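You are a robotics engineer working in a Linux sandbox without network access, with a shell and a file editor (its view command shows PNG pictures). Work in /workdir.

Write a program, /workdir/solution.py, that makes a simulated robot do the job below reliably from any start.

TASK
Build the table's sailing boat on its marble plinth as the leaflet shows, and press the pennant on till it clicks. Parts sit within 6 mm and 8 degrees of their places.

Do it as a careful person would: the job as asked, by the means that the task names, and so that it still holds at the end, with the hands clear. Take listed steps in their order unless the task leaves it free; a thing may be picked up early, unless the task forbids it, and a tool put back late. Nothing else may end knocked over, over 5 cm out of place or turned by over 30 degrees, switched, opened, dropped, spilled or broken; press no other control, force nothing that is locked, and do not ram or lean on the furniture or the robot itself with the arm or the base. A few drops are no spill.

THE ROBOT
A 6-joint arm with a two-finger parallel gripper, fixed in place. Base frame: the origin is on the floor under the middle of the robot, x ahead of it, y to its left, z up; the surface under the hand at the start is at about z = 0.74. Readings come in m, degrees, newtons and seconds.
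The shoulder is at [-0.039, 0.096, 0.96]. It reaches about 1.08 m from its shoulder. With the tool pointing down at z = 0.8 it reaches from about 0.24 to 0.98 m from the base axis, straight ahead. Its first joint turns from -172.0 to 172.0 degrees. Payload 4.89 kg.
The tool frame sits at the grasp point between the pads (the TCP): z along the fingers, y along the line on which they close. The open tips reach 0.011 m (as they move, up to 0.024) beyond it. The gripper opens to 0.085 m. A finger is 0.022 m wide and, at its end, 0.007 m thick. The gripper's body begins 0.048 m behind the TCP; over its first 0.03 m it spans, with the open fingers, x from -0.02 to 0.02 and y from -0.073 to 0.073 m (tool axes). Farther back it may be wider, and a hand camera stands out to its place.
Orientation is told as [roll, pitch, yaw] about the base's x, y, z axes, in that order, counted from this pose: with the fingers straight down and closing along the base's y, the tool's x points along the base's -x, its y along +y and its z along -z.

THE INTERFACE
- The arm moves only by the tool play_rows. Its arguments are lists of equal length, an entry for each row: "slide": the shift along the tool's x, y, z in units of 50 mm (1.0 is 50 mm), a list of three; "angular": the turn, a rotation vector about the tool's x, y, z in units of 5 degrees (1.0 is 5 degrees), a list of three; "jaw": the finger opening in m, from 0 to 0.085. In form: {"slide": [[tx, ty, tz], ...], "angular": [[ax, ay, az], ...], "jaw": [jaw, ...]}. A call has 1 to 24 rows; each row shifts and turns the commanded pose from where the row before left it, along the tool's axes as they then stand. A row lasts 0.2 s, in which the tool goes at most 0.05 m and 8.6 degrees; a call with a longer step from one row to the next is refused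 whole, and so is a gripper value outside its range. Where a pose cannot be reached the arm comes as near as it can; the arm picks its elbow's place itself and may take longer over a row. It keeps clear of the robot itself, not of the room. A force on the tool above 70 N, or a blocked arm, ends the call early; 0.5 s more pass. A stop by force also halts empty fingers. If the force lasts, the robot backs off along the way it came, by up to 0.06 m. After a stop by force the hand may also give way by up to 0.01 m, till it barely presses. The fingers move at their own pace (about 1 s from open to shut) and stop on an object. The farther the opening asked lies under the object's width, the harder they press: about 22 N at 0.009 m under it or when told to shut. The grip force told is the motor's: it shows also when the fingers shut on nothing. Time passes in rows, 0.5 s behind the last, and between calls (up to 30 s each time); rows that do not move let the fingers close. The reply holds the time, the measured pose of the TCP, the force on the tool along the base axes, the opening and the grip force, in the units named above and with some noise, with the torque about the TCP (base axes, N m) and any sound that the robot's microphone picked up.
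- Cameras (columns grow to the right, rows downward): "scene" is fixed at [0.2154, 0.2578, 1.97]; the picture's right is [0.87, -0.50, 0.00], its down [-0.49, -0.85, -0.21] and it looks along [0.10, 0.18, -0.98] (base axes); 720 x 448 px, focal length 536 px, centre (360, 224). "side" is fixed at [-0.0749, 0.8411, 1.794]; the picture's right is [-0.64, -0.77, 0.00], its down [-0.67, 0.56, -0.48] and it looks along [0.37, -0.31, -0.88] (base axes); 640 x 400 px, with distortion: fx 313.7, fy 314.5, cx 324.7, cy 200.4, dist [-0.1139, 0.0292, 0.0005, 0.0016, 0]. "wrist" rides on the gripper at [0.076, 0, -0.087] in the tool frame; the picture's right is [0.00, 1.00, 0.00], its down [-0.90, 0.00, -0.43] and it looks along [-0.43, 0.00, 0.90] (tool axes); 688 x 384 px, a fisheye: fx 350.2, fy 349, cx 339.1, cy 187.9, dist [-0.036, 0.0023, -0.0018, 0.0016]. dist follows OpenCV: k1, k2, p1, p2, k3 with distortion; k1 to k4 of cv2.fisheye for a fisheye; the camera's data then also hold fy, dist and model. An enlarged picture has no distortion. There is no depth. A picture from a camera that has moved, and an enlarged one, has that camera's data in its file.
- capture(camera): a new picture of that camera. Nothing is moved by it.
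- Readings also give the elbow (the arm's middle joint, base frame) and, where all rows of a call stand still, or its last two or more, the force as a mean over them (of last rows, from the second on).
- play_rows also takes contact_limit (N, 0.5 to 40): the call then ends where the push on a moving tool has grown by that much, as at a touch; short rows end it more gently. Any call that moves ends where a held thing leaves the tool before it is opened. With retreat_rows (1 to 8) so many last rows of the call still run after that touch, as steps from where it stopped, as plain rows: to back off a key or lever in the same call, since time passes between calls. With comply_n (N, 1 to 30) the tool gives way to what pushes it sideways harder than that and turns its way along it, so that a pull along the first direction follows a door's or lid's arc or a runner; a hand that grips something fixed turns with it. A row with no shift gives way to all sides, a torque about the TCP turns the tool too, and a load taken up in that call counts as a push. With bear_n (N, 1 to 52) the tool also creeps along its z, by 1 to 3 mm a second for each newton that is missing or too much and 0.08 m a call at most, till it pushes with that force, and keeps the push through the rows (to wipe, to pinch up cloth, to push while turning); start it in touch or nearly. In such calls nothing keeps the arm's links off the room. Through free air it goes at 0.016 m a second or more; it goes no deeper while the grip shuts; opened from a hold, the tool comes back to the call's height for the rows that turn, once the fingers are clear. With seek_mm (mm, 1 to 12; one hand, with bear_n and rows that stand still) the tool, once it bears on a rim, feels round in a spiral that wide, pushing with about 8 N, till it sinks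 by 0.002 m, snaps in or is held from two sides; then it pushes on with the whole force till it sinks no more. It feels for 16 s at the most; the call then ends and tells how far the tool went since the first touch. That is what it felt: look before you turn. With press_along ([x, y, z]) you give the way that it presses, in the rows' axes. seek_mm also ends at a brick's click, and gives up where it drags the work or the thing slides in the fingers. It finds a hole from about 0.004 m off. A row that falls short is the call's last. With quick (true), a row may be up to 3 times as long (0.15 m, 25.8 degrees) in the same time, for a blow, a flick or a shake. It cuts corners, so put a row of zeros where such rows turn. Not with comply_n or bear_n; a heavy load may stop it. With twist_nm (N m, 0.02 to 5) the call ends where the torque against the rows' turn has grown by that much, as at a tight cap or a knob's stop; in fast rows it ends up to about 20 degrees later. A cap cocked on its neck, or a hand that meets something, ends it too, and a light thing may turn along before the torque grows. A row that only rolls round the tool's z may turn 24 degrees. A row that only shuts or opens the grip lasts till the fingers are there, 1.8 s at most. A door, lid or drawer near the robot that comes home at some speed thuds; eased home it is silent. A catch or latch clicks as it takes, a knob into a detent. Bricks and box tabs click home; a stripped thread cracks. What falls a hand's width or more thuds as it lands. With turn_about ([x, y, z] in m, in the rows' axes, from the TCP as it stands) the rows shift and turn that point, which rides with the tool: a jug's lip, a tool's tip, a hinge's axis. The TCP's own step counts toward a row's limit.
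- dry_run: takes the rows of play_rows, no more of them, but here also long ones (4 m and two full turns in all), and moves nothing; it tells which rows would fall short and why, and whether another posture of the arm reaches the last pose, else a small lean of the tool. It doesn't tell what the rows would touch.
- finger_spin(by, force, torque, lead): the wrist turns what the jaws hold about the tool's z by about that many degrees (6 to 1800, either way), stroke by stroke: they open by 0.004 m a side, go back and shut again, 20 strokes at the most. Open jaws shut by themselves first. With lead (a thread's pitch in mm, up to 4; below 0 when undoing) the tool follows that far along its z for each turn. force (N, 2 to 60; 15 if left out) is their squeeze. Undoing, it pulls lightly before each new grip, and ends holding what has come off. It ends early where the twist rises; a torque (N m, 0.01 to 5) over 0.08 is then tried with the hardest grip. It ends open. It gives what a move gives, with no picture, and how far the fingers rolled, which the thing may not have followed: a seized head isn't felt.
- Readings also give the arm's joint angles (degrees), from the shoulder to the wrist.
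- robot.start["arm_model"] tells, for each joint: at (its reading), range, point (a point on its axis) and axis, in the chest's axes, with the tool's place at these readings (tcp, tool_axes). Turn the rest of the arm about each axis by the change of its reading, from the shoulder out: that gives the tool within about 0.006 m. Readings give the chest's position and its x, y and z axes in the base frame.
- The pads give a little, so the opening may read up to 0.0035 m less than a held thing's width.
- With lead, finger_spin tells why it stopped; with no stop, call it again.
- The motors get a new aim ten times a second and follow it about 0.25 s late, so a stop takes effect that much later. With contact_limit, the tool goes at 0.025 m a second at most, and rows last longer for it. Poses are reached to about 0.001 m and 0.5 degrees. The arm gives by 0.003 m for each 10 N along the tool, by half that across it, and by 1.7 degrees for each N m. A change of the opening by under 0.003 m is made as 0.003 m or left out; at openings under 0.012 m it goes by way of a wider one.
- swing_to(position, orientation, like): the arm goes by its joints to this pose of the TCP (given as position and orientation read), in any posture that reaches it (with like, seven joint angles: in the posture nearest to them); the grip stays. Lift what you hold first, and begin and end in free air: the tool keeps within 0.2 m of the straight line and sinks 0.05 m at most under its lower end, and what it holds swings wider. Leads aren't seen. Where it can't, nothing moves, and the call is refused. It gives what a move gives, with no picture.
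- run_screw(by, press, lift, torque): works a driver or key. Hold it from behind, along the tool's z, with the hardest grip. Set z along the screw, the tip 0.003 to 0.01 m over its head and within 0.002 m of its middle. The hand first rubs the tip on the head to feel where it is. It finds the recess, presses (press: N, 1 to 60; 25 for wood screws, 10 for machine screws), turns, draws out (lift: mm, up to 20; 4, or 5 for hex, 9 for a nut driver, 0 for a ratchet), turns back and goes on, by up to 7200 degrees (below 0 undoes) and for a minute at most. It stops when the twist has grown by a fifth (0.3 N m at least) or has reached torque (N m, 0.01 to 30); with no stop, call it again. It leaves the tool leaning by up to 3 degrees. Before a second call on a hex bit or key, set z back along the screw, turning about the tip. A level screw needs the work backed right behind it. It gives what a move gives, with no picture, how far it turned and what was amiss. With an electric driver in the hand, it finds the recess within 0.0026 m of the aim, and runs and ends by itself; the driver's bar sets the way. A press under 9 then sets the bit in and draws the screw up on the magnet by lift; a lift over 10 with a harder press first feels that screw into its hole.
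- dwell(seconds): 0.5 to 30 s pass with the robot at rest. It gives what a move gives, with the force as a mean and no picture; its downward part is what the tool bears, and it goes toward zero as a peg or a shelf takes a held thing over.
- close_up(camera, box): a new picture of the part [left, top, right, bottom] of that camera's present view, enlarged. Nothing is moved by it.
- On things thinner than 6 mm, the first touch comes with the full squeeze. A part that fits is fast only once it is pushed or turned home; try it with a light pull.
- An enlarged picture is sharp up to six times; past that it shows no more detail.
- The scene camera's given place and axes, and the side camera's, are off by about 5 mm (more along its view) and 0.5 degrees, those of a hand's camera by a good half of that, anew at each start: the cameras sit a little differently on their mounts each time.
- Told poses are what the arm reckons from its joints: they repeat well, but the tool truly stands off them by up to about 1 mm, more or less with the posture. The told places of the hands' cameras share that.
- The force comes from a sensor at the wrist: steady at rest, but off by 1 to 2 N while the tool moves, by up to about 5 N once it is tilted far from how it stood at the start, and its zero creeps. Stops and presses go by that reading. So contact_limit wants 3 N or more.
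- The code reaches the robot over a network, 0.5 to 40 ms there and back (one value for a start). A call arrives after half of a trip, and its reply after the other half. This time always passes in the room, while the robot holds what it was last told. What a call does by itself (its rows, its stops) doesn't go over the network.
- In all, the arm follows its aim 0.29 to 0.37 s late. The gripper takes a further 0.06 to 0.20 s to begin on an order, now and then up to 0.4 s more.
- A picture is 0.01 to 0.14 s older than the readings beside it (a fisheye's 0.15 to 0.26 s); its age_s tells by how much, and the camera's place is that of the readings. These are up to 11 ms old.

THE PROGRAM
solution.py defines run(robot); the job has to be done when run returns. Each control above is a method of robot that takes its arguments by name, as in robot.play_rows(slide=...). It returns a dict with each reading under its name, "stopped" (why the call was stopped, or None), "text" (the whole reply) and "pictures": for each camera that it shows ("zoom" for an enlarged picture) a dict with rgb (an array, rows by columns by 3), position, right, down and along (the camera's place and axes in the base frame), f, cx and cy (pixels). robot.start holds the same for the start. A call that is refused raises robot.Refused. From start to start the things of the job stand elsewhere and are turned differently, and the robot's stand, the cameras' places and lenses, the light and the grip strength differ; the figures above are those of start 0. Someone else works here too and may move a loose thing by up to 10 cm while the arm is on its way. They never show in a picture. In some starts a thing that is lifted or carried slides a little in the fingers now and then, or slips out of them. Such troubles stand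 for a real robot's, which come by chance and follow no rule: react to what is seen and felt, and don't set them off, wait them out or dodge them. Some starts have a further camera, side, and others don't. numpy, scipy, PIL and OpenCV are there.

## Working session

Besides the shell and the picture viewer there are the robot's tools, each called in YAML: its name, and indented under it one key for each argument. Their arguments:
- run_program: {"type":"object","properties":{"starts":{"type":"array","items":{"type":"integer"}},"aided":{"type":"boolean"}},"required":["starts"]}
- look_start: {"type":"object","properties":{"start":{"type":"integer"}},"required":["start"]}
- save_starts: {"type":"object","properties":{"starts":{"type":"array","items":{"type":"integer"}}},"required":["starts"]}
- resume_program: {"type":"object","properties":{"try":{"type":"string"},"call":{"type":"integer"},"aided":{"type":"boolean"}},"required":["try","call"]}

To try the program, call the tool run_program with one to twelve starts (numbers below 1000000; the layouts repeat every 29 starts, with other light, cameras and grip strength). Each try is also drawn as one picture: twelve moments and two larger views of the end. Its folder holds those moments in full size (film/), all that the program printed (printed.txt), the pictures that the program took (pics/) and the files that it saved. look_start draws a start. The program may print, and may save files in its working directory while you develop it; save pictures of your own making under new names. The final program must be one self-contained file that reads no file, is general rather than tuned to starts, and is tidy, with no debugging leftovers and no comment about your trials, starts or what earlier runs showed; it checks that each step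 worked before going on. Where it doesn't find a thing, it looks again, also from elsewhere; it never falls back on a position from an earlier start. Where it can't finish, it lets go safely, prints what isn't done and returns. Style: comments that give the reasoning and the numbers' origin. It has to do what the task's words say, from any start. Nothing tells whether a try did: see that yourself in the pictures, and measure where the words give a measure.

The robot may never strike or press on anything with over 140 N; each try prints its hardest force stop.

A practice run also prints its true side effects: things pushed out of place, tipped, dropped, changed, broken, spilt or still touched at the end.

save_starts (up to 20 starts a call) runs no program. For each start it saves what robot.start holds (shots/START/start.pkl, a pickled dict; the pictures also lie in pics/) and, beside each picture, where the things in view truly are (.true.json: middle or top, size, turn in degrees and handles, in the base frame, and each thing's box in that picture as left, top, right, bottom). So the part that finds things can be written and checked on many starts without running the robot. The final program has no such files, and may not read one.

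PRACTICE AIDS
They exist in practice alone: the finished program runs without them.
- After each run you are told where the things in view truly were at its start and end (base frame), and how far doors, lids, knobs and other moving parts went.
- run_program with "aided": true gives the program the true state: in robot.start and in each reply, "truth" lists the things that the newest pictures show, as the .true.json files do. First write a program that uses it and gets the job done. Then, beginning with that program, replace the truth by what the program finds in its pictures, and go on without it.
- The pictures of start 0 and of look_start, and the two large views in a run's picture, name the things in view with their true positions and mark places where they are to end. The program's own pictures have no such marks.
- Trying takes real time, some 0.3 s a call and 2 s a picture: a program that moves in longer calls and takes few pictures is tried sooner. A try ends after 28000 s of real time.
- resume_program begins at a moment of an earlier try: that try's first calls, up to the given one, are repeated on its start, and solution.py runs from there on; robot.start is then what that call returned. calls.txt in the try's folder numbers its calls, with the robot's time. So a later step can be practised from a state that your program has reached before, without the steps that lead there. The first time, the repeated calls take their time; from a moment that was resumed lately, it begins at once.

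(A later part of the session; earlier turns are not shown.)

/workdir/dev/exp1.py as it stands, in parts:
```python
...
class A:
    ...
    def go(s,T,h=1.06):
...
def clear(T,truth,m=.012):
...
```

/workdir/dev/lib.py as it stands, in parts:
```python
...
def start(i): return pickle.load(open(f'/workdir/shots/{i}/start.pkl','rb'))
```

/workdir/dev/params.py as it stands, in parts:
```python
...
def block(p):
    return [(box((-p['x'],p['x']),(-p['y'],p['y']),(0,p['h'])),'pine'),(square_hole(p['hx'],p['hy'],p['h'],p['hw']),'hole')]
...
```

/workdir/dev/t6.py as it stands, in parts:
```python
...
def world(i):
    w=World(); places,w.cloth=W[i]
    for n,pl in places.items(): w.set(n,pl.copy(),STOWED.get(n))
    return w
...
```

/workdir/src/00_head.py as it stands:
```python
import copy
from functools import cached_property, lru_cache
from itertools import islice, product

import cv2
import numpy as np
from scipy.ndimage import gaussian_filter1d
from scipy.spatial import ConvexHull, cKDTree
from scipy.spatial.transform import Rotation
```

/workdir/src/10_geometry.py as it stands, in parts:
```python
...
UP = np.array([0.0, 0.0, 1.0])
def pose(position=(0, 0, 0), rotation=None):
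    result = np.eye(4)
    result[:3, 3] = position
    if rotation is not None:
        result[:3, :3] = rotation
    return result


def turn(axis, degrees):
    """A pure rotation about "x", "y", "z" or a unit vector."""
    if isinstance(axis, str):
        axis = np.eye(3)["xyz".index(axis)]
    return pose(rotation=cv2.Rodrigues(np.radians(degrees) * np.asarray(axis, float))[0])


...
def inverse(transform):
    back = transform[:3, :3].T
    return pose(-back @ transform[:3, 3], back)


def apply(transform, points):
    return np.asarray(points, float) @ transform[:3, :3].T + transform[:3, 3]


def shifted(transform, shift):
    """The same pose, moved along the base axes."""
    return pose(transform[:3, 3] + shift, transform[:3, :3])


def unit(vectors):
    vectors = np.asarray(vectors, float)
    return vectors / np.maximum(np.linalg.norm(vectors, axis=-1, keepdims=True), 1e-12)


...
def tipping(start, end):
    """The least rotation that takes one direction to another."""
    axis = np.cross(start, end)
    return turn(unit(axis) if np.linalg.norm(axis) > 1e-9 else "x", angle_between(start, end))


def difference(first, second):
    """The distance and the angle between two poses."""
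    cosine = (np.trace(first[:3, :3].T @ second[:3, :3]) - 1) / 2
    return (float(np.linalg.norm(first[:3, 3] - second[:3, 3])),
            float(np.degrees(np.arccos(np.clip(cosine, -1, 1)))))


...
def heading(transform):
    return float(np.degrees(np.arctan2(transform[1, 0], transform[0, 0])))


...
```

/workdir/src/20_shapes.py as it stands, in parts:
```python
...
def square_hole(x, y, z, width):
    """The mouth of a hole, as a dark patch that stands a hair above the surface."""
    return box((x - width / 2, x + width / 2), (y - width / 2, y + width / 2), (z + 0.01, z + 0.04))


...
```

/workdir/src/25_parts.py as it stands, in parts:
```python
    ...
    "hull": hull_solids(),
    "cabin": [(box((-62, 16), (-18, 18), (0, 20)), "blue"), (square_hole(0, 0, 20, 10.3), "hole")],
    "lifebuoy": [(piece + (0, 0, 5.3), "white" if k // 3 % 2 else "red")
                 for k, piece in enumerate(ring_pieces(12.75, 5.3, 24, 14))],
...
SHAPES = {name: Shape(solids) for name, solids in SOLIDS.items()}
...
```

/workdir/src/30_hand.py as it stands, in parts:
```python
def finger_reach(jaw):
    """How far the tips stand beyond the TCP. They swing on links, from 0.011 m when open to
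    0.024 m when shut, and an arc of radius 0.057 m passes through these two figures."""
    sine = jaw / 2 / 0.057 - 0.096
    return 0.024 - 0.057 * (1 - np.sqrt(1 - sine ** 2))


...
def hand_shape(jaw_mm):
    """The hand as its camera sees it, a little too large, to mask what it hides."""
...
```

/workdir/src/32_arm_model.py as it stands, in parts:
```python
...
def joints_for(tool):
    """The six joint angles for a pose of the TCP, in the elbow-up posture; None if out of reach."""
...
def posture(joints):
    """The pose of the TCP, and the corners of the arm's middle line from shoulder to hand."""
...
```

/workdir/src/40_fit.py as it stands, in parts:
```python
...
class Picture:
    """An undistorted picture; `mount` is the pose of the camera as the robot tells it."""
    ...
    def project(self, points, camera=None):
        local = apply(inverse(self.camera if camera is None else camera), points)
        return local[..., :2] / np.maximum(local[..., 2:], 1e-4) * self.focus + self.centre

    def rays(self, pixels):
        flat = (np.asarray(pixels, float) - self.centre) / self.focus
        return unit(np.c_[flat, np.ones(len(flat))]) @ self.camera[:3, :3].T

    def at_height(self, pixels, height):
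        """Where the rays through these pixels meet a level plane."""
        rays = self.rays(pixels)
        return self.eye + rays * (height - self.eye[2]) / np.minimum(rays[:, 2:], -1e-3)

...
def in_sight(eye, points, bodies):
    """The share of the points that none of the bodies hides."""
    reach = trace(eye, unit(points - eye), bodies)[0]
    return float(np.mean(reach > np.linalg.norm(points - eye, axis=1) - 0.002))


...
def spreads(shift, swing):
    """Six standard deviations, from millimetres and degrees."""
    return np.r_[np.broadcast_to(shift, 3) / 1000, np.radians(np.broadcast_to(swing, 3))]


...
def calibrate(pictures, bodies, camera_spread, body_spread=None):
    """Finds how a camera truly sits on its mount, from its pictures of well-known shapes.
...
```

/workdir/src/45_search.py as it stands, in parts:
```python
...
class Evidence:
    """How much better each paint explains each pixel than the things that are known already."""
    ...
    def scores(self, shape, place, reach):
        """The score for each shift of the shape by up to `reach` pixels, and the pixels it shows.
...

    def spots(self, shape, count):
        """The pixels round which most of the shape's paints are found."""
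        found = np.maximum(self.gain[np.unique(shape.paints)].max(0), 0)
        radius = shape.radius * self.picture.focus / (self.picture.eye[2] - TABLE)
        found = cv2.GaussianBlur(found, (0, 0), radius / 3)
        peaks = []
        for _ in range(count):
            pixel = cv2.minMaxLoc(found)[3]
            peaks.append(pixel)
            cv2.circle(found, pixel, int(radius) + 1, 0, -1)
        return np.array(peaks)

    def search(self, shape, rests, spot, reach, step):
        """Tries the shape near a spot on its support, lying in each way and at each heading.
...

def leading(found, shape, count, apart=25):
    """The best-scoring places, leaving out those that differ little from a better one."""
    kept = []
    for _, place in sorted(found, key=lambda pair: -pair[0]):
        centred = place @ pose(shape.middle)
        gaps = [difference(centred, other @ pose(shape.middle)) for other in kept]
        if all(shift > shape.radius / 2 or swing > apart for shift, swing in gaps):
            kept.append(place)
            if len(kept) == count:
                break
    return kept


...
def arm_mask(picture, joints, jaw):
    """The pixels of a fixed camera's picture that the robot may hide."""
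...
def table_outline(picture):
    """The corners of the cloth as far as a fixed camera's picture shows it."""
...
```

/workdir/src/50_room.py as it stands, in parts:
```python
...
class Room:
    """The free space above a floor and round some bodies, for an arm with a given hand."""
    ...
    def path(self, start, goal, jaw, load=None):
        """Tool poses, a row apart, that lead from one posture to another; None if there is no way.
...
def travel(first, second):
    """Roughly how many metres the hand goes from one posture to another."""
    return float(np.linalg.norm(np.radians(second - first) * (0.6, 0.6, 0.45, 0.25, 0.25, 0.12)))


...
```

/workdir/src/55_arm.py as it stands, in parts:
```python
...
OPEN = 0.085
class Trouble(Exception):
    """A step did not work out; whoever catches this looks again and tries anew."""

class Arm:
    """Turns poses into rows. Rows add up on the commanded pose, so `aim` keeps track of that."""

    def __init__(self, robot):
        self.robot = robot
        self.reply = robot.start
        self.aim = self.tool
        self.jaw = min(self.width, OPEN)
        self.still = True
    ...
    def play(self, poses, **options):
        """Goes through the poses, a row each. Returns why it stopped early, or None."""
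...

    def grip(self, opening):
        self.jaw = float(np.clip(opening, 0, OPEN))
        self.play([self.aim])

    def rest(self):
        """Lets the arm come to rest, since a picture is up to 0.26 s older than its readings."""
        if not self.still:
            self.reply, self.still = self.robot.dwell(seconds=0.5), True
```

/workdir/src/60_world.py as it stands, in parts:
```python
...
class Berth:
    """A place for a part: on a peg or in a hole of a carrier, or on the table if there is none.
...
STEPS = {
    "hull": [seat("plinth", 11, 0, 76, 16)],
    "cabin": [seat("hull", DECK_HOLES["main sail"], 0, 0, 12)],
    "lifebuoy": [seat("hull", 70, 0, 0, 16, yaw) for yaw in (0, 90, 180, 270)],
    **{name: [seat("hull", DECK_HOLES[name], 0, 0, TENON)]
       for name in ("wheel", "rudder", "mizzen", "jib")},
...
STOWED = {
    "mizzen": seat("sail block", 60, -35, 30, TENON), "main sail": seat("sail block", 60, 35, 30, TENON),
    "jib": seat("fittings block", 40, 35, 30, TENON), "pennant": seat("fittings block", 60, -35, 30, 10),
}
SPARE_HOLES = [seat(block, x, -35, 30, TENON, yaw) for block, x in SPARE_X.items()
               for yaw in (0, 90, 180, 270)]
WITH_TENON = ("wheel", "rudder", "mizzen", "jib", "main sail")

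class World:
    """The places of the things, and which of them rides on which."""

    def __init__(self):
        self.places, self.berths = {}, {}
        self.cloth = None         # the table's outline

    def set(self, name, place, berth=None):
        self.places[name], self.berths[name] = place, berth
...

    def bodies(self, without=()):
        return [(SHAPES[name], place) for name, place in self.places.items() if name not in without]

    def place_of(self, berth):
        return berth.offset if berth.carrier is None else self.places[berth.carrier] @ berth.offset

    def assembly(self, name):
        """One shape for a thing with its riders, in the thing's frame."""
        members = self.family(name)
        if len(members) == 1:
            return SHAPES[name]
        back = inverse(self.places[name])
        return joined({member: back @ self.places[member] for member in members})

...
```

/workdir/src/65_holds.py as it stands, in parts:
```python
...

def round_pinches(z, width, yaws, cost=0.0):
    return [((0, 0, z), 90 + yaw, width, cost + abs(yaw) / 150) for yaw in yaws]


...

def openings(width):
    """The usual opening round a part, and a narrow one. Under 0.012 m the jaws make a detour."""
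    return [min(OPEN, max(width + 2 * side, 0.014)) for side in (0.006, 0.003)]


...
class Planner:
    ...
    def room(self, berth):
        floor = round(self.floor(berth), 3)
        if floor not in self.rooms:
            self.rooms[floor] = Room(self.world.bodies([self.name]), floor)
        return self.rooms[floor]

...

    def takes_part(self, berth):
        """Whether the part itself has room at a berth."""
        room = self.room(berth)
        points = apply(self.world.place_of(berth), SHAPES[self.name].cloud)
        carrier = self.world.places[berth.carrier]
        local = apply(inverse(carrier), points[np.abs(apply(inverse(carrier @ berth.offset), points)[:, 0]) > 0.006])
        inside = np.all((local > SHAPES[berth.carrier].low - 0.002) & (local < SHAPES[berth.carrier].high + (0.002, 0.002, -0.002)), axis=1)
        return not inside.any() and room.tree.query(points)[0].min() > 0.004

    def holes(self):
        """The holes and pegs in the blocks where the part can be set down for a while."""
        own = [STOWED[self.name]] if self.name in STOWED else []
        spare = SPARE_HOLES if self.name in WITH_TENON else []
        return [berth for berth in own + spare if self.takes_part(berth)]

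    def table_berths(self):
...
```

```bash
cd /workdir && python - <<'EOF'
import re
def sub(path,old,new):
    s=open(path).read(); assert s.count(old)==1,(path,old,s.count(old)); open(path,'w').write(s.replace(old,new))
sub('src/25_parts.py','''    "cabin": [(box((-62, 16), (-18, 18), (0, 20)), "blue"), (square_hole(0, 0, 20, 10.3), "hole")],
''','''    "cabin": [(box((-62, 16), (-18, 18), (0, 20)), "blue")]
    + [(square_hole(x, 0, z, 10.3), "hole") for x, z in ((0, 20), (0, -0.05), (-44, -0.05))],
''')
s=open('src/65_holds.py').read()
a=s.index('def round_pinches'); b=s.index('def openings')
s=s[:a]+'''ALONG, ACROSS = (1, 0, 0), (0, 1, 0)


def round_pinches(middle, axis, angles, width, cost=0.0):
    """Pinches on something round, turned about its axis from the one across the boat."""
    return [(middle, turn(axis, angle)[:3, 1], width, cost + abs(angle) / 150) for angle in angles]


def mast_pinches(z, cost=0.0):
    return round_pinches((0, 0, z), "z", (0, -15, 15, -35, 35), 11, cost)


# Where a part can be pinched: the middle between the pads (mm), the line on which they close,
# the width there (mm), and a cost that puts the firmest pinches first. The dear ones serve to
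# fetch a part out of a tight spot, or to stand it up again if it has fallen.
PINCHES = {
    "hull": [((x, 0, -7), ACROSS, 58, abs(x + 12) / 40) for x in (-12, -35, 10)],
    "cabin": [((x, 0, 12), ACROSS, 36, abs(x + 23) / 60) for x in (-23, -45, 0)]
    + [((-23, 0, 10), ALONG, 78, 1), ((-23, 0, 10), UP, 20, 1)],
    "lifebuoy": [((0, 0, 5.3), turn("z", yaw)[:3, 1], 36, 0) for yaw in range(0, 180, 15)],
    "wheel": round_pinches((-8, 0, 23.5), "x", (0, -25, 25, -45, 45), 33, 0.3)
    + [((-1.9, 0, 21), ALONG, 15.8, 0), ((0, 0, -12), ACROSS, 8, 1)],
    "rudder": [((-13, 0, 7.3), ALONG, 42, 0.1), ((-13, 0, 7.3), UP, 15.4, 1)]
    + [((x, 0, 7.3), ACROSS, 12, 0) for x in (-13, 0)],
    "mizzen": mast_pinches(102) + mast_pinches(85, 0.1) + [((0, 0, 13), ALONG, 8, 1)],
    "jib": [((0, 0, 22), ACROSS, 8, 0), ((-22, 0, 75), ACROSS, 4.2, 1), ((0, 0, 13), ALONG, 8, 1)],
    "main sail": mast_pinches(157) + mast_pinches(135, 0.1) + [((0, 0, 25), ALONG, 8, 1)],
    "pennant": round_pinches((0, 0, 11), "z", (0, -15, 15, -35, 35), 15)
    + [((-16.7, 0, 11.5), ALONG, 48.5, 1), ((0, 0, 11), UP, 22, 1)],
}
APPROACH = 0.05       # the hand comes in along its own axis over this distance
EXTRA_LEG = 2.0       # the cost of setting a part down and taking it anew


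@lru_cache(maxsize=None)
def all_holds(name):
    """Every pinch at every lean and depth: tool poses in the part's frame, widths and costs."""
    tools, widths, costs = [], [], []
    for middle, closing, width, cost in PINCHES[name]:
        for lean, flip in product(range(0, 360, 10), (0, 180)):
            frame = pose(np.array(middle) / 1000) @ tipping(ACROSS, closing)
            frame = frame @ turn("y", lean) @ turn("z", flip)
            for aside, depth in product((0, -4, 4, -7, 7), (2, 4, 7, 11, 15)):
                tools.append(frame @ pose((aside / 1000, 0, depth / 1000 - finger_reach(width / 1000))))
                widths.append(width / 1000)
                costs.append(cost + 1.5 / depth + 1.5 / (11 - abs(aside)))      # far from the pad's edges
    return np.array(tools), np.array(widths), np.array(costs)


'''+s[b:]
a=s.index('    def takes_part'); b=s.index('    def holes')
s=s[:a]+'''    def takes_part(self, berth):
        """Whether the part has room at a berth; the rudder's blade has to hang beside the block."""
        cloud = SHAPES[self.name].cloud
        hanging = apply(berth.offset, cloud[(cloud[:, 2] < -0.002) & (cloud[:, 0] < -0.006)])
        over_block = np.all(np.abs(hanging[:, :2]) < SHAPES[berth.carrier].high[:2] + 0.002, axis=1)
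        gaps = self.room(berth).tree.query(apply(self.world.place_of(berth), cloud))[0]
        return not over_block.any() and gaps.min() > 0.004

'''+s[b:]
open('src/65_holds.py','w').write(s)
EOF
cd dev && (timeout 550 python t6.py 0 4 5 6 13 > /tmp/a.txt 2>&1 & timeout 550 python t6.py 1 8 10 12 17 > /tmp/b.txt 2>&1; wait); cat /tmp/a.txt /tmp/b.txt | sed 's/np.float64//g' | grep -E "==|FAIL|None|wheel|rudder|Error|line" | cut -c1-150
```

```text
== start 0
  wheel    ->fittings block w  33 tcp[-19.   0.  35.] z[ 0.5   0.   -0.87] lean[60. 30.] gaps[(13.1), 34.1] sight 0.50 rows 24 32 t 3.4 0.3
  wheel    ->hull           w  33 tcp[-8.  0. 31.] z[ 0.  0. -1.] lean[0. 0.] gaps[13.5, 19.5] sight 0.50 rows 32 14 t 0.1 0.1
  rudder   ->None           w  42 tcp[-13.  19.  14.] z[ 0.   -0.87 -0.5 ] lean[25. 61.] gaps[19.8, 40.0] sight 0.50 rows 16 34 t 1.2 0.2
  rudder   ->hull           w  12 tcp[ 3.  0. 27.] z[-0.17  0.   -0.98] lean[25. 10.] gaps[40.0, 8.2] sight 0.50 rows 50 54 t 0.2 0.4
== start 4
  wheel    ->None           w  33 tcp[-24.   0.  24.] z[1. 0. 0.] lean[0. 0.] gaps[12.3, 40.0] sight 1.00 rows 11 19 t 7.5 0.1
  wheel    ->hull           w  33 tcp[-21.   0.  33.] z[ 0.64  0.   -0.77] lean[50. 40.] gaps[40.0, 21.9] sight 0.50 rows 9 44 t 0.0 0.2
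  rudder   ->None           w  42 tcp[-13.  20.  15.] z[ 0.   -0.77 -0.64] lean[35. 52.] gaps[38.9, 16.6] sight 0.50 rows 25 45 t 0.3 0.4
  rudder   ->hull           w  12 tcp[-13.   0.  27.] z[ 0.  0. -1.] lean[15.  0.] gaps[40.0, 22.9] sight 0.50 rows 43 48 t 0.0 0.4
== start 5
  wheel    ->fittings block w  33 tcp[-20.  -6.  37.] z[ 0.64  0.32 -0.69] lean[50. 46.] gaps[12.5, 29.3] sight 0.75 rows 34 37 t 6.2 0.5
  wheel    ->hull           w  33 tcp[-8.  0. 31.] z[ 0.  0. -1.] lean[0. 0.] gaps[16.9, 19.5] sight 0.50 rows 11 23 t 0.2 0.1
  rudder   ->None           w  42 tcp[-13.  19.  14.] z[ 0.   -0.87 -0.5 ] lean[25. 61.] gaps[40.0, (26.3)] sight 0.50 rows 28 42 t 1.2 0.1
  rudder   ->hull           w  12 tcp[-13.   0.  27.] z[ 0.  0. -1.] lean[15.  0.] gaps[40.0, 30.1] sight 0.50 rows 21 36 t 0.0 0.3
== start 6
  wheel    ->None           w  33 tcp[-24.   0.  24.] z[1. 0. 0.] lean[0. 0.] gaps[34.6, (15.3)] sight 1.00 rows 14 15 t 6.4 0.0
  wheel    ->hull           w  33 tcp[-17.   0.  32.] z[ 0.5   0.   -0.87] lean[60. 30.] gaps[(33.0), 8.4] sight 0.50 rows 13 18 t 0.1 0.1
  rudder   ->None           w  42 tcp[-13.  18.  11.] z[ 0. -1.  0.] lean[5. 5.] gaps[35.0, 40.0] sight 1.00 rows 13 16 t 0.5 0.1
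  rudder   ->None           w  42 tcp[-13.  20.  15.] z[ 0.   -0.77 -0.64] lean[35. 52.] gaps[40.0, 40.0] sight 0.50 rows 25 51 t 0.1 0.1
  rudder   ->hull           w  12 tcp[-13.   0.  27.] z[ 0.  0. -1.] lean[15.  0.] gaps[40.0, 40.0] sight 0.50 rows 20 39 t 0.0 0.2
== start 13
  wheel    ->None           w  33 tcp[-27.  -0.  24.] z[ 0.98 -0.07  0.16] lean[10. 10.] gaps[(7.2), 40.0] sight 0.25 rows 14 28 t 8.2 0.2
  wheel    ->hull           w  33 tcp[-17.   0.  32.] z[ 0.5   0.   -0.87] lean[60. 30.] gaps[(33.0), 8.5] sight 0.50 rows 26 19 t 0.1 0.1
  rudder   ->None           w  42 tcp[-13.  20.  15.] z[ 0.   -0.77 -0.64] lean[35. 52.] gaps[(10.7), 40.0] sight 0.50 rows 31 24 t 0.3 0.2
  rudder   ->hull           w  12 tcp[-13.   0.  27.] z[ 0.  0. -1.] lean[15.  0.] gaps[40.0, 40.0] sight 0.50 rows 46 36 t 0.0 0.3
== start 1
  wheel    ->None           w  33 tcp[-24.   0.  24.] z[1. 0. 0.] lean[0. 0.] gaps[28.3, 40.0] sight 1.00 rows 10 27 t 5.0 0.0
  wheel    ->hull           w  33 tcp[-21.   0.  33.] z[ 0.64  0.   -0.77] lean[50. 40.] gaps[40.0, 21.9] sight 0.50 rows 9 42 t 0.0 0.2
  rudder   ->None           w  42 tcp[-13.  20.  15.] z[ 0.   -0.77 -0.64] lean[35. 52.] gaps[12.9, 40.0] sight 0.75 rows 24 33 t 0.3 0.2
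  rudder   ->hull           w  12 tcp[-13.   0.  27.] z[ 0.  0. -1.] lean[15.  0.] gaps[40.0, 40.0] sight 0.50 rows 16 33 t 0.0 0.1
== start 8
  wheel    ->None           w  33 tcp[-24.   0.  24.] z[1. 0. 0.] lean[0. 0.] gaps[(32.3), 40.0] sight 1.00 rows 27 24 t 4.3 0.2
  wheel    ->hull           w  33 tcp[-21.   0.  33.] z[ 0.64  0.   -0.77] lean[50. 40.] gaps[40.0, 21.9] sight 0.50 rows 11 43 t 0.0 0.2
  rudder   ->None           w  42 tcp[-13. -18.  11.] z[-0.  1. -0.] lean[5. 5.] gaps[16.1, 40.0] sight 0.75 rows 13 10 t 0.8 0.0
  rudder   ->None           w  42 tcp[-13. -18.  18.] z[-0.    0.64 -0.77] lean[45. 42.] gaps[40.0, 23.5] sight 0.00 rows 10 19 t 0.2 0.0
  rudder   ->hull           w  12 tcp[-13.   0.  27.] z[ 0.  0. -1.] lean[15.  0.] gaps[40.0, 40.0] sight 0.50 rows 17 35 t 0.0 0.1
== start 10
  wheel    ->None           w  33 tcp[-24.   0.  21.] z[0.98 0.   0.17] lean[10. 10.] gaps[(21.9), 40.0] sight 1.00 rows 31 44 t 5.7 0.3
  wheel    ->hull           w  33 tcp[-17.   0.  32.] z[ 0.5   0.   -0.87] lean[60. 30.] gaps[31.9, 8.4] sight 0.50 rows 14 21 t 0.1 0.1
  rudder   ->None           w  42 tcp[-13.  20.  15.] z[ 0.   -0.77 -0.64] lean[35. 52.] gaps[23.6, 25.6] sight 0.50 rows 14 30 t 0.2 0.1
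  rudder   ->hull           w  12 tcp[-13.   0.  27.] z[ 0.  0. -1.] lean[15.  0.] gaps[40.0, 40.0] sight 0.50 rows 18 12 t 0.0 0.0
== start 12
  wheel    ->sail block     w  33 tcp[-23.  -0.  31.] z[ 0.77  0.   -0.64] lean[40. 50.] gaps[40.0, (20.6)] sight 0.50 rows 14 21 t 5.2 0.1
  wheel    ->hull           w  33 tcp[-8.  0. 31.] z[ 0.  0. -1.] lean[0. 0.] gaps[11.7, 19.5] sight 0.50 rows 28 19 t 0.3 0.2
  rudder   ->None           w  42 tcp[-13. -20.  15.] z[-0.    0.77 -0.64] lean[35. 52.] gaps[40.0, 39.3] sight 0.50 rows 17 17 t 0.2 0.1
  rudder   ->hull           w  12 tcp[-13.   0.  27.] z[ 0.  0. -1.] lean[15.  0.] gaps[40.0, 18.7] sight 0.50 rows 16 39 t 0.0 0.2
== start 17
  wheel    ->None           w  33 tcp[-24.   0.  24.] z[1. 0. 0.] lean[0. 0.] gaps[(19.0), 40.0] sight 1.00 rows 23 23 t 4.1 0.1
  wheel    ->hull           w  33 tcp[-17.  -7.  38.] z[ 0.5   0.37 -0.78] lean[60. 38.] gaps[(33.0), 3.8] sight 0.75 rows 13 54 t 0.1 0.2
  rudder   ->None           w  42 tcp[-13.  20.  15.] z[ 0.   -0.77 -0.64] lean[35. 52.] gaps[35.3, (15.4)] sight 0.50 rows 28 26 t 0.3 0.2
  rudder   ->hull           w  12 tcp[-0.  0. 27.] z[ 0.  0. -1.] lean[15.  0.] gaps[40.0, 24.6] sight 0.50 rows 43 44 t 0.0 0.2
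```

```bash
cd /workdir && python - <<'EOF'
def sub(path,old,new):
    s=open(path).read(); assert s.count(old)==1,(path,old,s.count(old)); open(path,'w').write(s.replace(old,new))
s=open('src/60_world.py').read()
a=s.index('class World:'); b=s.index('    def bodies')
s=s[:a]+'''def spare_berths(name):
    """The holes and pegs in the blocks that take a part."""
    return [STOWED[name]] * (name in STOWED) + SPARE_HOLES * (name in WITH_TENON) if name in STOWED else (
        SPARE_HOLES if name in WITH_TENON else [])


class World:
    """The places of the things, and which of them rides on which."""

    def __init__(self):
        self.places, self.berths = {}, {}
        self.cloth = None         # the table's outline

    def set(self, name, place):
        """Notes a thing's place and the peg or hole that it is on, if any. Its riders go along."""
        for rider in self.family(name)[1:]:
            self.places[rider] = place @ inverse(self.places[name]) @ self.places[rider]
        self.places[name], self.berths[name] = place, None
        least = np.inf
        for berth in STEPS.get(name, []) + spare_berths(name):
            if berth.carrier in self.places:
                offset = inverse(self.place_of(berth)) @ place
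                x, y, z = offset[:3, 3]
                swing = difference(offset, np.eye(4))[1]
                if np.hypot(x, y) < 0.006 and -0.004 < z < berth.entry and offset[2, 2] > 0.96 and swing < least:
                    self.berths[name], least = berth, swing

    def forget(self, name):
        del self.places[name], self.berths[name]

    def family(self, name):
        """A thing and all that rides on it."""
        riders = [other for other, berth in self.berths.items() if berth and berth.carrier == name]
        return [name] + [member for rider in riders for member in self.family(rider)]

    def seated(self, name, shift=0.003, swing=5.0):
        """Whether a part sits where the leaflet shows it, with a reserve on the 6 mm and 8 degrees."""
        berth = self.berths.get(name)
        if berth not in STEPS[name]:
            return False
        off = difference(self.place_of(berth), self.places[name])
        return off[0] < shift and off[1] < swing

    def berth_now(self, name):
        """The berth that a part is to be taken from, as it truly stands there."""
        return Berth(None, self.places[name], self.berths[name].entry if self.berths[name] else 0.0)

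'''+s[b:]
s=s.replace('''    return [STOWED[name]] * (name in STOWED) + SPARE_HOLES * (name in WITH_TENON) if name in STOWED else (
        SPARE_HOLES if name in WITH_TENON else [])
''','''    return ([STOWED[name]] if name in STOWED else []) + (SPARE_HOLES if name in WITH_TENON else [])
''')
open('src/60_world.py','w').write(s)
sub('src/65_holds.py','''        own = [STOWED[self.name]] if self.name in STOWED else []
        spare = SPARE_HOLES if self.name in WITH_TENON else []
        return [berth for berth in own + spare if self.takes_part(berth)]
''','''        return [berth for berth in spare_berths(self.name) if self.takes_part(berth)]
''')
sub('src/55_arm.py','''    def grip(self, opening):''','''    def go(self, room, target, opening=None, load=None):
        """Goes to a pose by a free way; the fingers take their new opening on the way."""
        if opening is not None:
            self.jaw = opening
        goal = joints_for(target)
        rows = None if goal is None else room.path(self.joints, goal, max(self.jaw, self.width), load)
        if rows is None:
            raise Trouble("there is no free way for the arm")
        stopped = self.play(rows)
        if stopped:
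            raise Trouble(f"the arm {stopped}")

    def grip(self, opening):''')
sub('src/45_search.py','''def leading(found''','''def search_in_space(evidences, shape, spot, reach):
    """Tries a shape near a spot at any turn, in views from several sides: (score, place) pairs."""
    found = []
    for rotation in Rotation.random(1500, 0).as_matrix():       # one lies within 20 degrees of any turn
        place = pose(spot, rotation) @ pose(-shape.middle)
        total, across, pulls = 0.0, [], []
        for evidence in evidences:
            picture = evidence.picture
            pixels = int(reach * picture.focus / np.linalg.norm(spot - picture.eye)) + 1
            _, score, _, shift = cv2.minMaxLoc(evidence.scores(shape, place, pixels)[0])
            ray = picture.rays([picture.project(spot) + shift - pixels])[0]
            total += score
            across.append(np.eye(3) - np.outer(ray, ray))
            pulls.append(across[-1] @ picture.eye)
        middle = np.linalg.solve(sum(across), sum(pulls))       # where the rays come nearest
        miss = np.linalg.norm(across[0] @ middle - pulls[0])
        found.append((total / (1 + (miss / 0.005) ** 2), shifted(place, middle - spot)))
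    return found


def leading(found''')
EOF
cat > src/70_eyes.py <<'EOF'
# --------------------------------------------------------------------------- taking pictures

SKY = TABLE + 0.22        # above the tallest mast in its block
# The folded arm holds the hand 0.36 m from the first axis, 22 degrees left of the upper arm.
FOLDED = (-22, 111, 89, 90)


def some(points, count=40):
    """An even sample of a cloud."""
    return points[::max(1, len(points) // count)]


class Eyes:
    """Takes pictures, and brings the arm to where a camera sees what is wanted."""

    def __init__(self, arm, world):
        self.arm, self.world = arm, world
        self.wrist_fix = np.eye(4)        # how the hand's camera sits off its told pose
        self.scene_camera = None          # the scene camera's true pose, once it is known
        self.table_pixels = None

    def overview(self, data=None):
        """A picture of the scene camera, in which all but the table top is masked."""
        if data is None:
            self.arm.rest()
            data = self.arm.robot.capture(camera="scene")["pictures"]["scene"]
        picture = Picture(data)
        picture.hidden = arm_mask(picture, self.arm.joints, self.arm.width)
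        if self.scene_camera is None:
            self.table_pixels = table_outline(picture)
            self.world.cloth = picture.at_height(self.table_pixels, TABLE)[:, :2].astype(np.float32)
        else:
            picture.camera = self.scene_camera
        table = cv2.fillConvexPoly(np.zeros(picture.hidden.shape, np.uint8), self.table_pixels, 1)
        picture.hidden |= table == 0
        return picture

    def aside_poses(self):
        """Two poses that keep the arm out of the scene camera's way, the nearer one first."""
        moments = cv2.moments(self.world.cloth)
        x, y = np.array([moments["m10"], moments["m01"]]) / moments["m00"] - SHOULDER[:2]
        now = self.arm.joints
        bases = np.clip(np.degrees(np.arctan2(y, x)) - 22 + np.array([-58, 58]), -150, 150)
        return [posture([base, *FOLDED, np.clip(now[5], -160, 160)])[0]
                for base in sorted(bases, key=lambda base: abs(base - now[0]))]

    def close_up(self, points, margin=0.01):
        """An enlarged picture from the hand of the points, as far as its camera sees them."""
        self.arm.rest()
        lens = self.arm.robot.start["pictures"]["wrist"]
        size = np.array(lens["rgb"].shape[1::-1])
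        local = apply(inverse(self.arm.tool @ CAMERA), points)
        off_axis = np.arctan2(np.hypot(local[:, 0], local[:, 1]), local[:, 2])[:, None]
        pixels = unit(local[:, :2]) * lens["f"] * off_axis * (1 + lens["dist"][0] * off_axis ** 2)
        pixels = np.clip(pixels + (lens["cx"], lens["cy"]), 0, size)
        half = np.ptp(pixels, axis=0).max() / 2 + margin * lens["f"] / np.median(local[:, 2])
        half = np.clip(half, size.max() / 12, size.min() / 2 - 1)       # sixfold is the sharpest
        middle = np.clip((pixels.min(0) + pixels.max(0)) / 2, half + 0.5, size - half - 0.5)
        reply = self.arm.robot.close_up(camera="wrist", box=np.r_[middle - half, middle + half].tolist())
        picture = Picture(reply["pictures"]["zoom"], self.arm.tool, self.arm.width)
        picture.camera = picture.mount @ self.wrist_fix
        return picture

    def view(self, points, others, margin=0.01, toward=None, lean=0, floor=TABLE):
        """Goes to where the hand's camera sees the points past the other bodies, and looks.

        `toward` is the wished heading of the look, and `lean` the wished lean of the hand; the
        camera looks 25.5 degrees flatter than the hand leans.
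        """
        middle = (points.min(0) + points.max(0)) / 2
        # The picture spans 31 degrees to each side, and the fingers reach 0.13 m past the camera.
        distance = max(0.19, 2.0 * (np.linalg.norm(points - middle, axis=1).max() + margin))
        options = []
        for yaw, tilt, farther in product(range(0, 360, 15), (-15, 0, 15, 30), (0, 0.05, 0.12, 0.2)):
            tool = (pose(middle) @ turn("z", yaw) @ turn("y", 180 - tilt)
                    @ pose(-apply(CAMERA, (0, 0, distance + farther))))
            joints = joints_for(tool)
            if joints is not None:
                astray = 0 if toward is None else abs((yaw - toward + 180) % 360 - 180)
                options.append((0.5 * travel(self.arm.joints, joints) + astray / 40
                                + abs(tilt - lean) / 40 + farther / 0.1, tool, joints))
        room, hand = Room(self.world.bodies(), floor), hand_shape(round(OPEN * 1000))
        best = np.inf, None
        for cost, tool, joints in sorted(options, key=lambda option: option[0]):
            if cost >= best[0]:
                break
            if room.gap(joints, OPEN) > 0.028:
                seen = in_sight(apply(tool, CAMERA[:3, 3]), some(points), [*others, (hand, tool)])
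                best = min(best, (cost + 4 * (1 - seen), tool), key=lambda option: option[0])
        if best[1] is None:
            raise Trouble("the hand's camera cannot get there")
        self.arm.go(room, best[1], OPEN)
        return self.close_up(points, margin)


EOF
cat > src/75_scout.py <<'EOF'
# --------------------------------------------------------------------------- finding things

GOOD_FIT = 0.45       # true fits bear out 0.6 to 0.95 of an outline, false ones under 0.35
PRESENT = 0.15        # a thing scores 0.25 to 0.75 where it is, and under 0.15 elsewhere
LOOSE_PARTS = ("hull", "cabin", "lifebuoy", "rudder", "wheel")


def yaw_step(shape):
    return 6 if shape.radius > 0.08 else 15


def eye_heading(picture):
    """The heading in which the hand's camera looked."""
    return heading(picture.camera @ turn("z", -90)) + 180


class Scout:
    """Finds the things, and keeps their places in the world up to date."""

    def __init__(self, eyes):
        self.eyes, self.arm, self.world = eyes, eyes.arm, eyes.world

    def company(self, name):
        """A thing's shape with all that rides on it, and the other bodies."""
        return self.world.assembly(name), self.world.bodies(self.world.family(name))

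    def candidates(self, picture, name, count=3):
        """The likeliest places of a thing in a wide picture, the best one first."""
        shape, others = self.company(name)
        evidence = Evidence(picture, others, shape.radius, picture.eye[2] - TABLE)
        found = []
        for pixel in evidence.spots(shape, 6):
            x, y, _ = evidence.picture.at_height([pixel], apply(RESTS[name][0], shape.middle)[2] + TABLE)[0]
            found += evidence.search(shape, RESTS[name], np.array([x, y, TABLE]), 0.6 * shape.radius,
                                     yaw_step(shape))
        if shape.radius < 0.08:
            return leading(found, shape, count, apart=180)
        fits = [fit([picture], shape, place, spreads((10, 10, 0.1), (0.01, 0.01, 5)), others, 0.016)
                for place in leading(found, shape, count)]
        fits.sort(key=lambda pair: -pair[1] - evidence.presence(shape, pair[0])[0])
        return [place for place, _ in fits]

    def best_fit(self, pictures, evidences, shape, others, found, spread):
        """Fits the leading guesses; returns the best place, or None if none of them is borne out."""
        best = 0.0, None
        for guess in leading(found, shape, 5):
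            place, quality = fit(pictures, shape, guess, spread, others, min(0.012, shape.radius / 6))
            presence = np.mean([evidence.presence(shape, place)[0] for evidence in evidences])
            if quality > GOOD_FIT and presence > PRESENT and quality + presence > best[0]:
                best = quality + presence, place
        return best[1]

    def identify(self, name, guess, floor=TABLE):
        """Looks at a likely place from close by, and finds out whether and how the thing lies there."""
        shape, others = self.company(name)
        self.world.set(name, guess)
        points, spot = apply(guess, shape.cloud), apply(guess, shape.middle)
        pictures = [self.eyes.view(points, others, 0.03, floor=floor)]
        evidences = [Evidence(pictures[0], others, shape.radius, np.linalg.norm(spot - pictures[0].eye))]
        found = evidences[0].search(shape, RESTS[name], np.r_[spot[:2], TABLE], 0.03, yaw_step(shape))
        place = self.best_fit(pictures, evidences, shape, others, found, spreads((5, 5, 0.3), (1, 1, 8)))
        if place is None and name in STEPS and evidences[0].shows_paint(shape):
            # It may lean on something or lie on it; a second side tells how high it is.
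            pictures.append(self.eyes.view(points, others, 0.04, eye_heading(pictures[0]) + 120, 15, floor))
            evidences.append(Evidence(pictures[1], others, shape.radius,
                                      np.linalg.norm(spot - pictures[1].eye)))
            found = search_in_space(evidences, shape, spot + 0.015 * UP, 0.04)
            place = self.best_fit(pictures, evidences, shape, others, found, spreads(6, 15))
        if place is not None:
            self.world.set(name, place)
        return place is not None

    def wide_pictures(self):
        """Ever new pictures of the table: with the arm on either side, then from the hand."""
        for aside in self.eyes.aside_poses():
            self.arm.go(Room(self.world.bodies()), aside, OPEN)
            yield self.eyes.overview()
        for x, y in product((0, -0.3, 0.3), (0, -0.2, 0.2)):
            patch = apply(self.world.places["plinth"], box((x - 0.13, x + 0.13), (y - 0.1, y + 0.1), (0,)))
            yield self.eyes.view(patch, self.world.bodies(), 0.04)

    def find(self, name, first=()):
        """Looks for a thing in the given pictures, then in new ones, till it has been identified."""
        tried = []
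        for picture in chain(first, self.wide_pictures()):
            for guess in self.candidates(picture, name):
                spot = apply(guess, SHAPES[name].middle)
                if sum(np.linalg.norm(spot - other) < 0.015 for other in tried) < 2:
                    tried.append(spot)
                    if self.identify(name, guess):
                        return
        raise Hopeless(f"the {name} is nowhere to be seen")

    def refit(self, name, pictures, width=0.004, slack=1.0):
        """Fits a thing where it is thought to be. Returns whether the pictures bear that out."""
        place = self.world.places[name]
        if self.world.berths[name] and name != "hull":        # it can only rock about its peg or hole
            spread, frame = spreads((0.7, 0.7, 1.5 * slack), (1.5, 2, 2)), place
        else:
            spread, frame = spreads((2, 2, 0.5 * slack), (0.5, 0.5, 3)), None
        place, quality = fit(pictures, SHAPES[name], place, spread, self.world.bodies([name]), width, frame)
        if quality > GOOD_FIT:
            self.world.set(name, place)
        return quality > GOOD_FIT

    def measure(self, name, turns, width=0.004, slack=1.0):
        """Refits a thing in new views, whose headings are counted from the bow."""
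        place, others = self.world.places[name], self.world.bodies([name])
        points = apply(place, SHAPES[name].cloud)
        pictures = [self.eyes.view(points, others, 0.012, heading(place) + yaw, 15) for yaw in turns]
        return self.refit(name, pictures, width, slack)

    def refresh(self):
        """Checks in an overview that nothing has been moved, and finds what has."""
        picture = self.eyes.overview()
        evidence = Evidence(picture, [(SHAPES["leaflet"], self.world.places["leaflet"])], 0.02, 1.0)
        for name in [name for name, berth in self.world.berths.items() if not berth and name != "leaflet"]:
            shape, others = self.company(name)
            place = self.world.places[name]
            score, seen = evidence.presence(shape, place)
            seen *= in_sight(picture.eye, some(apply(place, shape.cloud)), others)
            if seen > 0.7 and score < PRESENT:
                self.find(name, [picture])

    def look_into_block(self, guess):
        """Tells which block stands at a place, and which way round, by the parts that it holds."""
        plain = SHAPES["sail block"]
        others = self.world.bodies(SPARE_X)
        room_taken = apply(guess, box(*zip(plain.low, (*plain.high[:2], SKY - TABLE))))
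        across = min((heading(guess) + yaw for yaw in (90, 270)),
                     key=lambda yaw: -turn("z", yaw)[:2, 0] @ guess[:2, 3])
        picture = self.eyes.view(room_taken, [], 0.02, across, 15, SKY)
        distance = np.linalg.norm(guess[:3, 3] - picture.eye)
        found = Evidence(picture, others, plain.radius, distance).search(
            plain, RESTS["sail block"], guess[:3, 3], 0.04, 6)
        place, _ = fit([picture], plain, leading(found, plain, 1)[0],
                       spreads((8, 8, 0.3), (0.1, 0.1, 5)), others, 0.012)
        evidence = Evidence(picture, [*others, (plain, place)], 0.05, distance)

        def merit(block, turned):
            return np.mean([evidence.presence(SHAPES[part], turned @ berth.offset, 4)[0]
                            for part, berth in STOWED.items() if berth.carrier == block])

        block, place = max(product(SPARE_X, (place, place @ turn("z", 180))), key=lambda pair: merit(*pair))
        if merit(block, place) < PRESENT:
            raise Trouble("a block is not where the overview showed it")
        return block, place, picture

    def calibrate_wrist(self):
        """Finds how the hand's camera sits, and the plinth's exact place, from four sides."""
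        shape, others = self.company("plinth")
        place = self.world.places["plinth"]
        pictures = [self.eyes.view(apply(place, shape.cloud), others, 0.015, heading(place) + yaw, lean)
                    for yaw, lean in ((60, 15), (120, -15), (240, 15), (300, -15))]
        # The task gives about 3 mm and 0.3 degrees for the camera, and 1 mm for the arm.
        self.eyes.wrist_fix, place, quality = calibrate(
            pictures, [(shape, place)], spreads(3, 0.4), spreads((6, 6, 0.5), (0.05, 0.05, 2)))
        if quality < GOOD_FIT:
            raise Trouble("the views of the plinth do not agree")
        # The name plate and the thick peg tell the bow from the stern.
        either = [fit(pictures, shape, turned, spreads(0.2, 0.05), others, 0.001)
                  for turned in (place, place @ turn("z", 180))]
        self.world.set("plinth", max(either, key=lambda pair: pair[1])[0])

    def survey(self, aside):
        """Finds everything on the table. The hand stays high till the masts are known."""
        world, eyes = self.world, self.eyes
        self.arm.go(Room(world.bodies(), SKY), aside, OPEN)
        world.places.clear()
        world.berths.clear()
        eyes.scene_camera = None
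        overview = eyes.overview()
        for name in ("leaflet", "plinth", *SPARE_X, "hull"):
            world.set(name, self.candidates(overview, name)[0])
        rough = dict(world.places)

        blocks = {block: rest for block, *rest in (self.look_into_block(rough[one]) for one in SPARE_X)}
        if len(blocks) < 2:
            raise Trouble("the two blocks cannot be told apart")
        for block, (place, _) in blocks.items():
            world.set(block, place)
        for part, berth in STOWED.items():
            world.set(part, world.place_of(berth))
        if not self.identify("plinth", rough["plinth"]):
            raise Trouble("the plinth is not where the overview showed it")
        self.calibrate_wrist()
        for block, (_, picture) in blocks.items():
            picture.camera = picture.mount @ eyes.wrist_fix
            for name in world.family(block):
                self.refit(name, [picture], 0.008)

        # The plinth and the blocks are now known well enough to tell how the scene camera hangs.
        anchors = [(SHAPES[name], world.places[name]) for name in ("plinth", *SPARE_X)]
        overview.mount = shifted(overview.mount, (world.places["plinth"] - rough["plinth"])[:3, 3])
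        calibrate([overview], anchors, spreads(15, 0.7))
        eyes.scene_camera = overview.camera
        for name in ("leaflet", "hull"):
            world.set(name, self.candidates(overview, name)[0])
        for name in LOOSE_PARTS[1:]:
            world.set(name, self.candidates(overview, name)[0])
        for name in LOOSE_PARTS:
            self.find(name, [overview])


EOF
python - <<'EOF'
def sub(path,old,new):
    s=open(path).read(); assert s.count(old)==1,(path,old,s.count(old)); open(path,'w').write(s.replace(old,new))
sub('/workdir/src/00_head.py','import islice, product','import chain, islice, product')
sub('/workdir/src/55_arm.py','''class Arm:''','''class Hopeless(Exception):
    """There is nothing left to try."""


class Arm:''')
sub('/workdir/src/45_search.py','''    def spots(self''','''    def shows_paint(self, shape):
        """Whether there is enough unexplained paint of the shape's colours to be a part of it."""
        return np.sum(self.gain[np.unique(shape.paints)].max(0) > 0.25) > 40

    def spots(self''')
EOF
```

```text
(no output)
```

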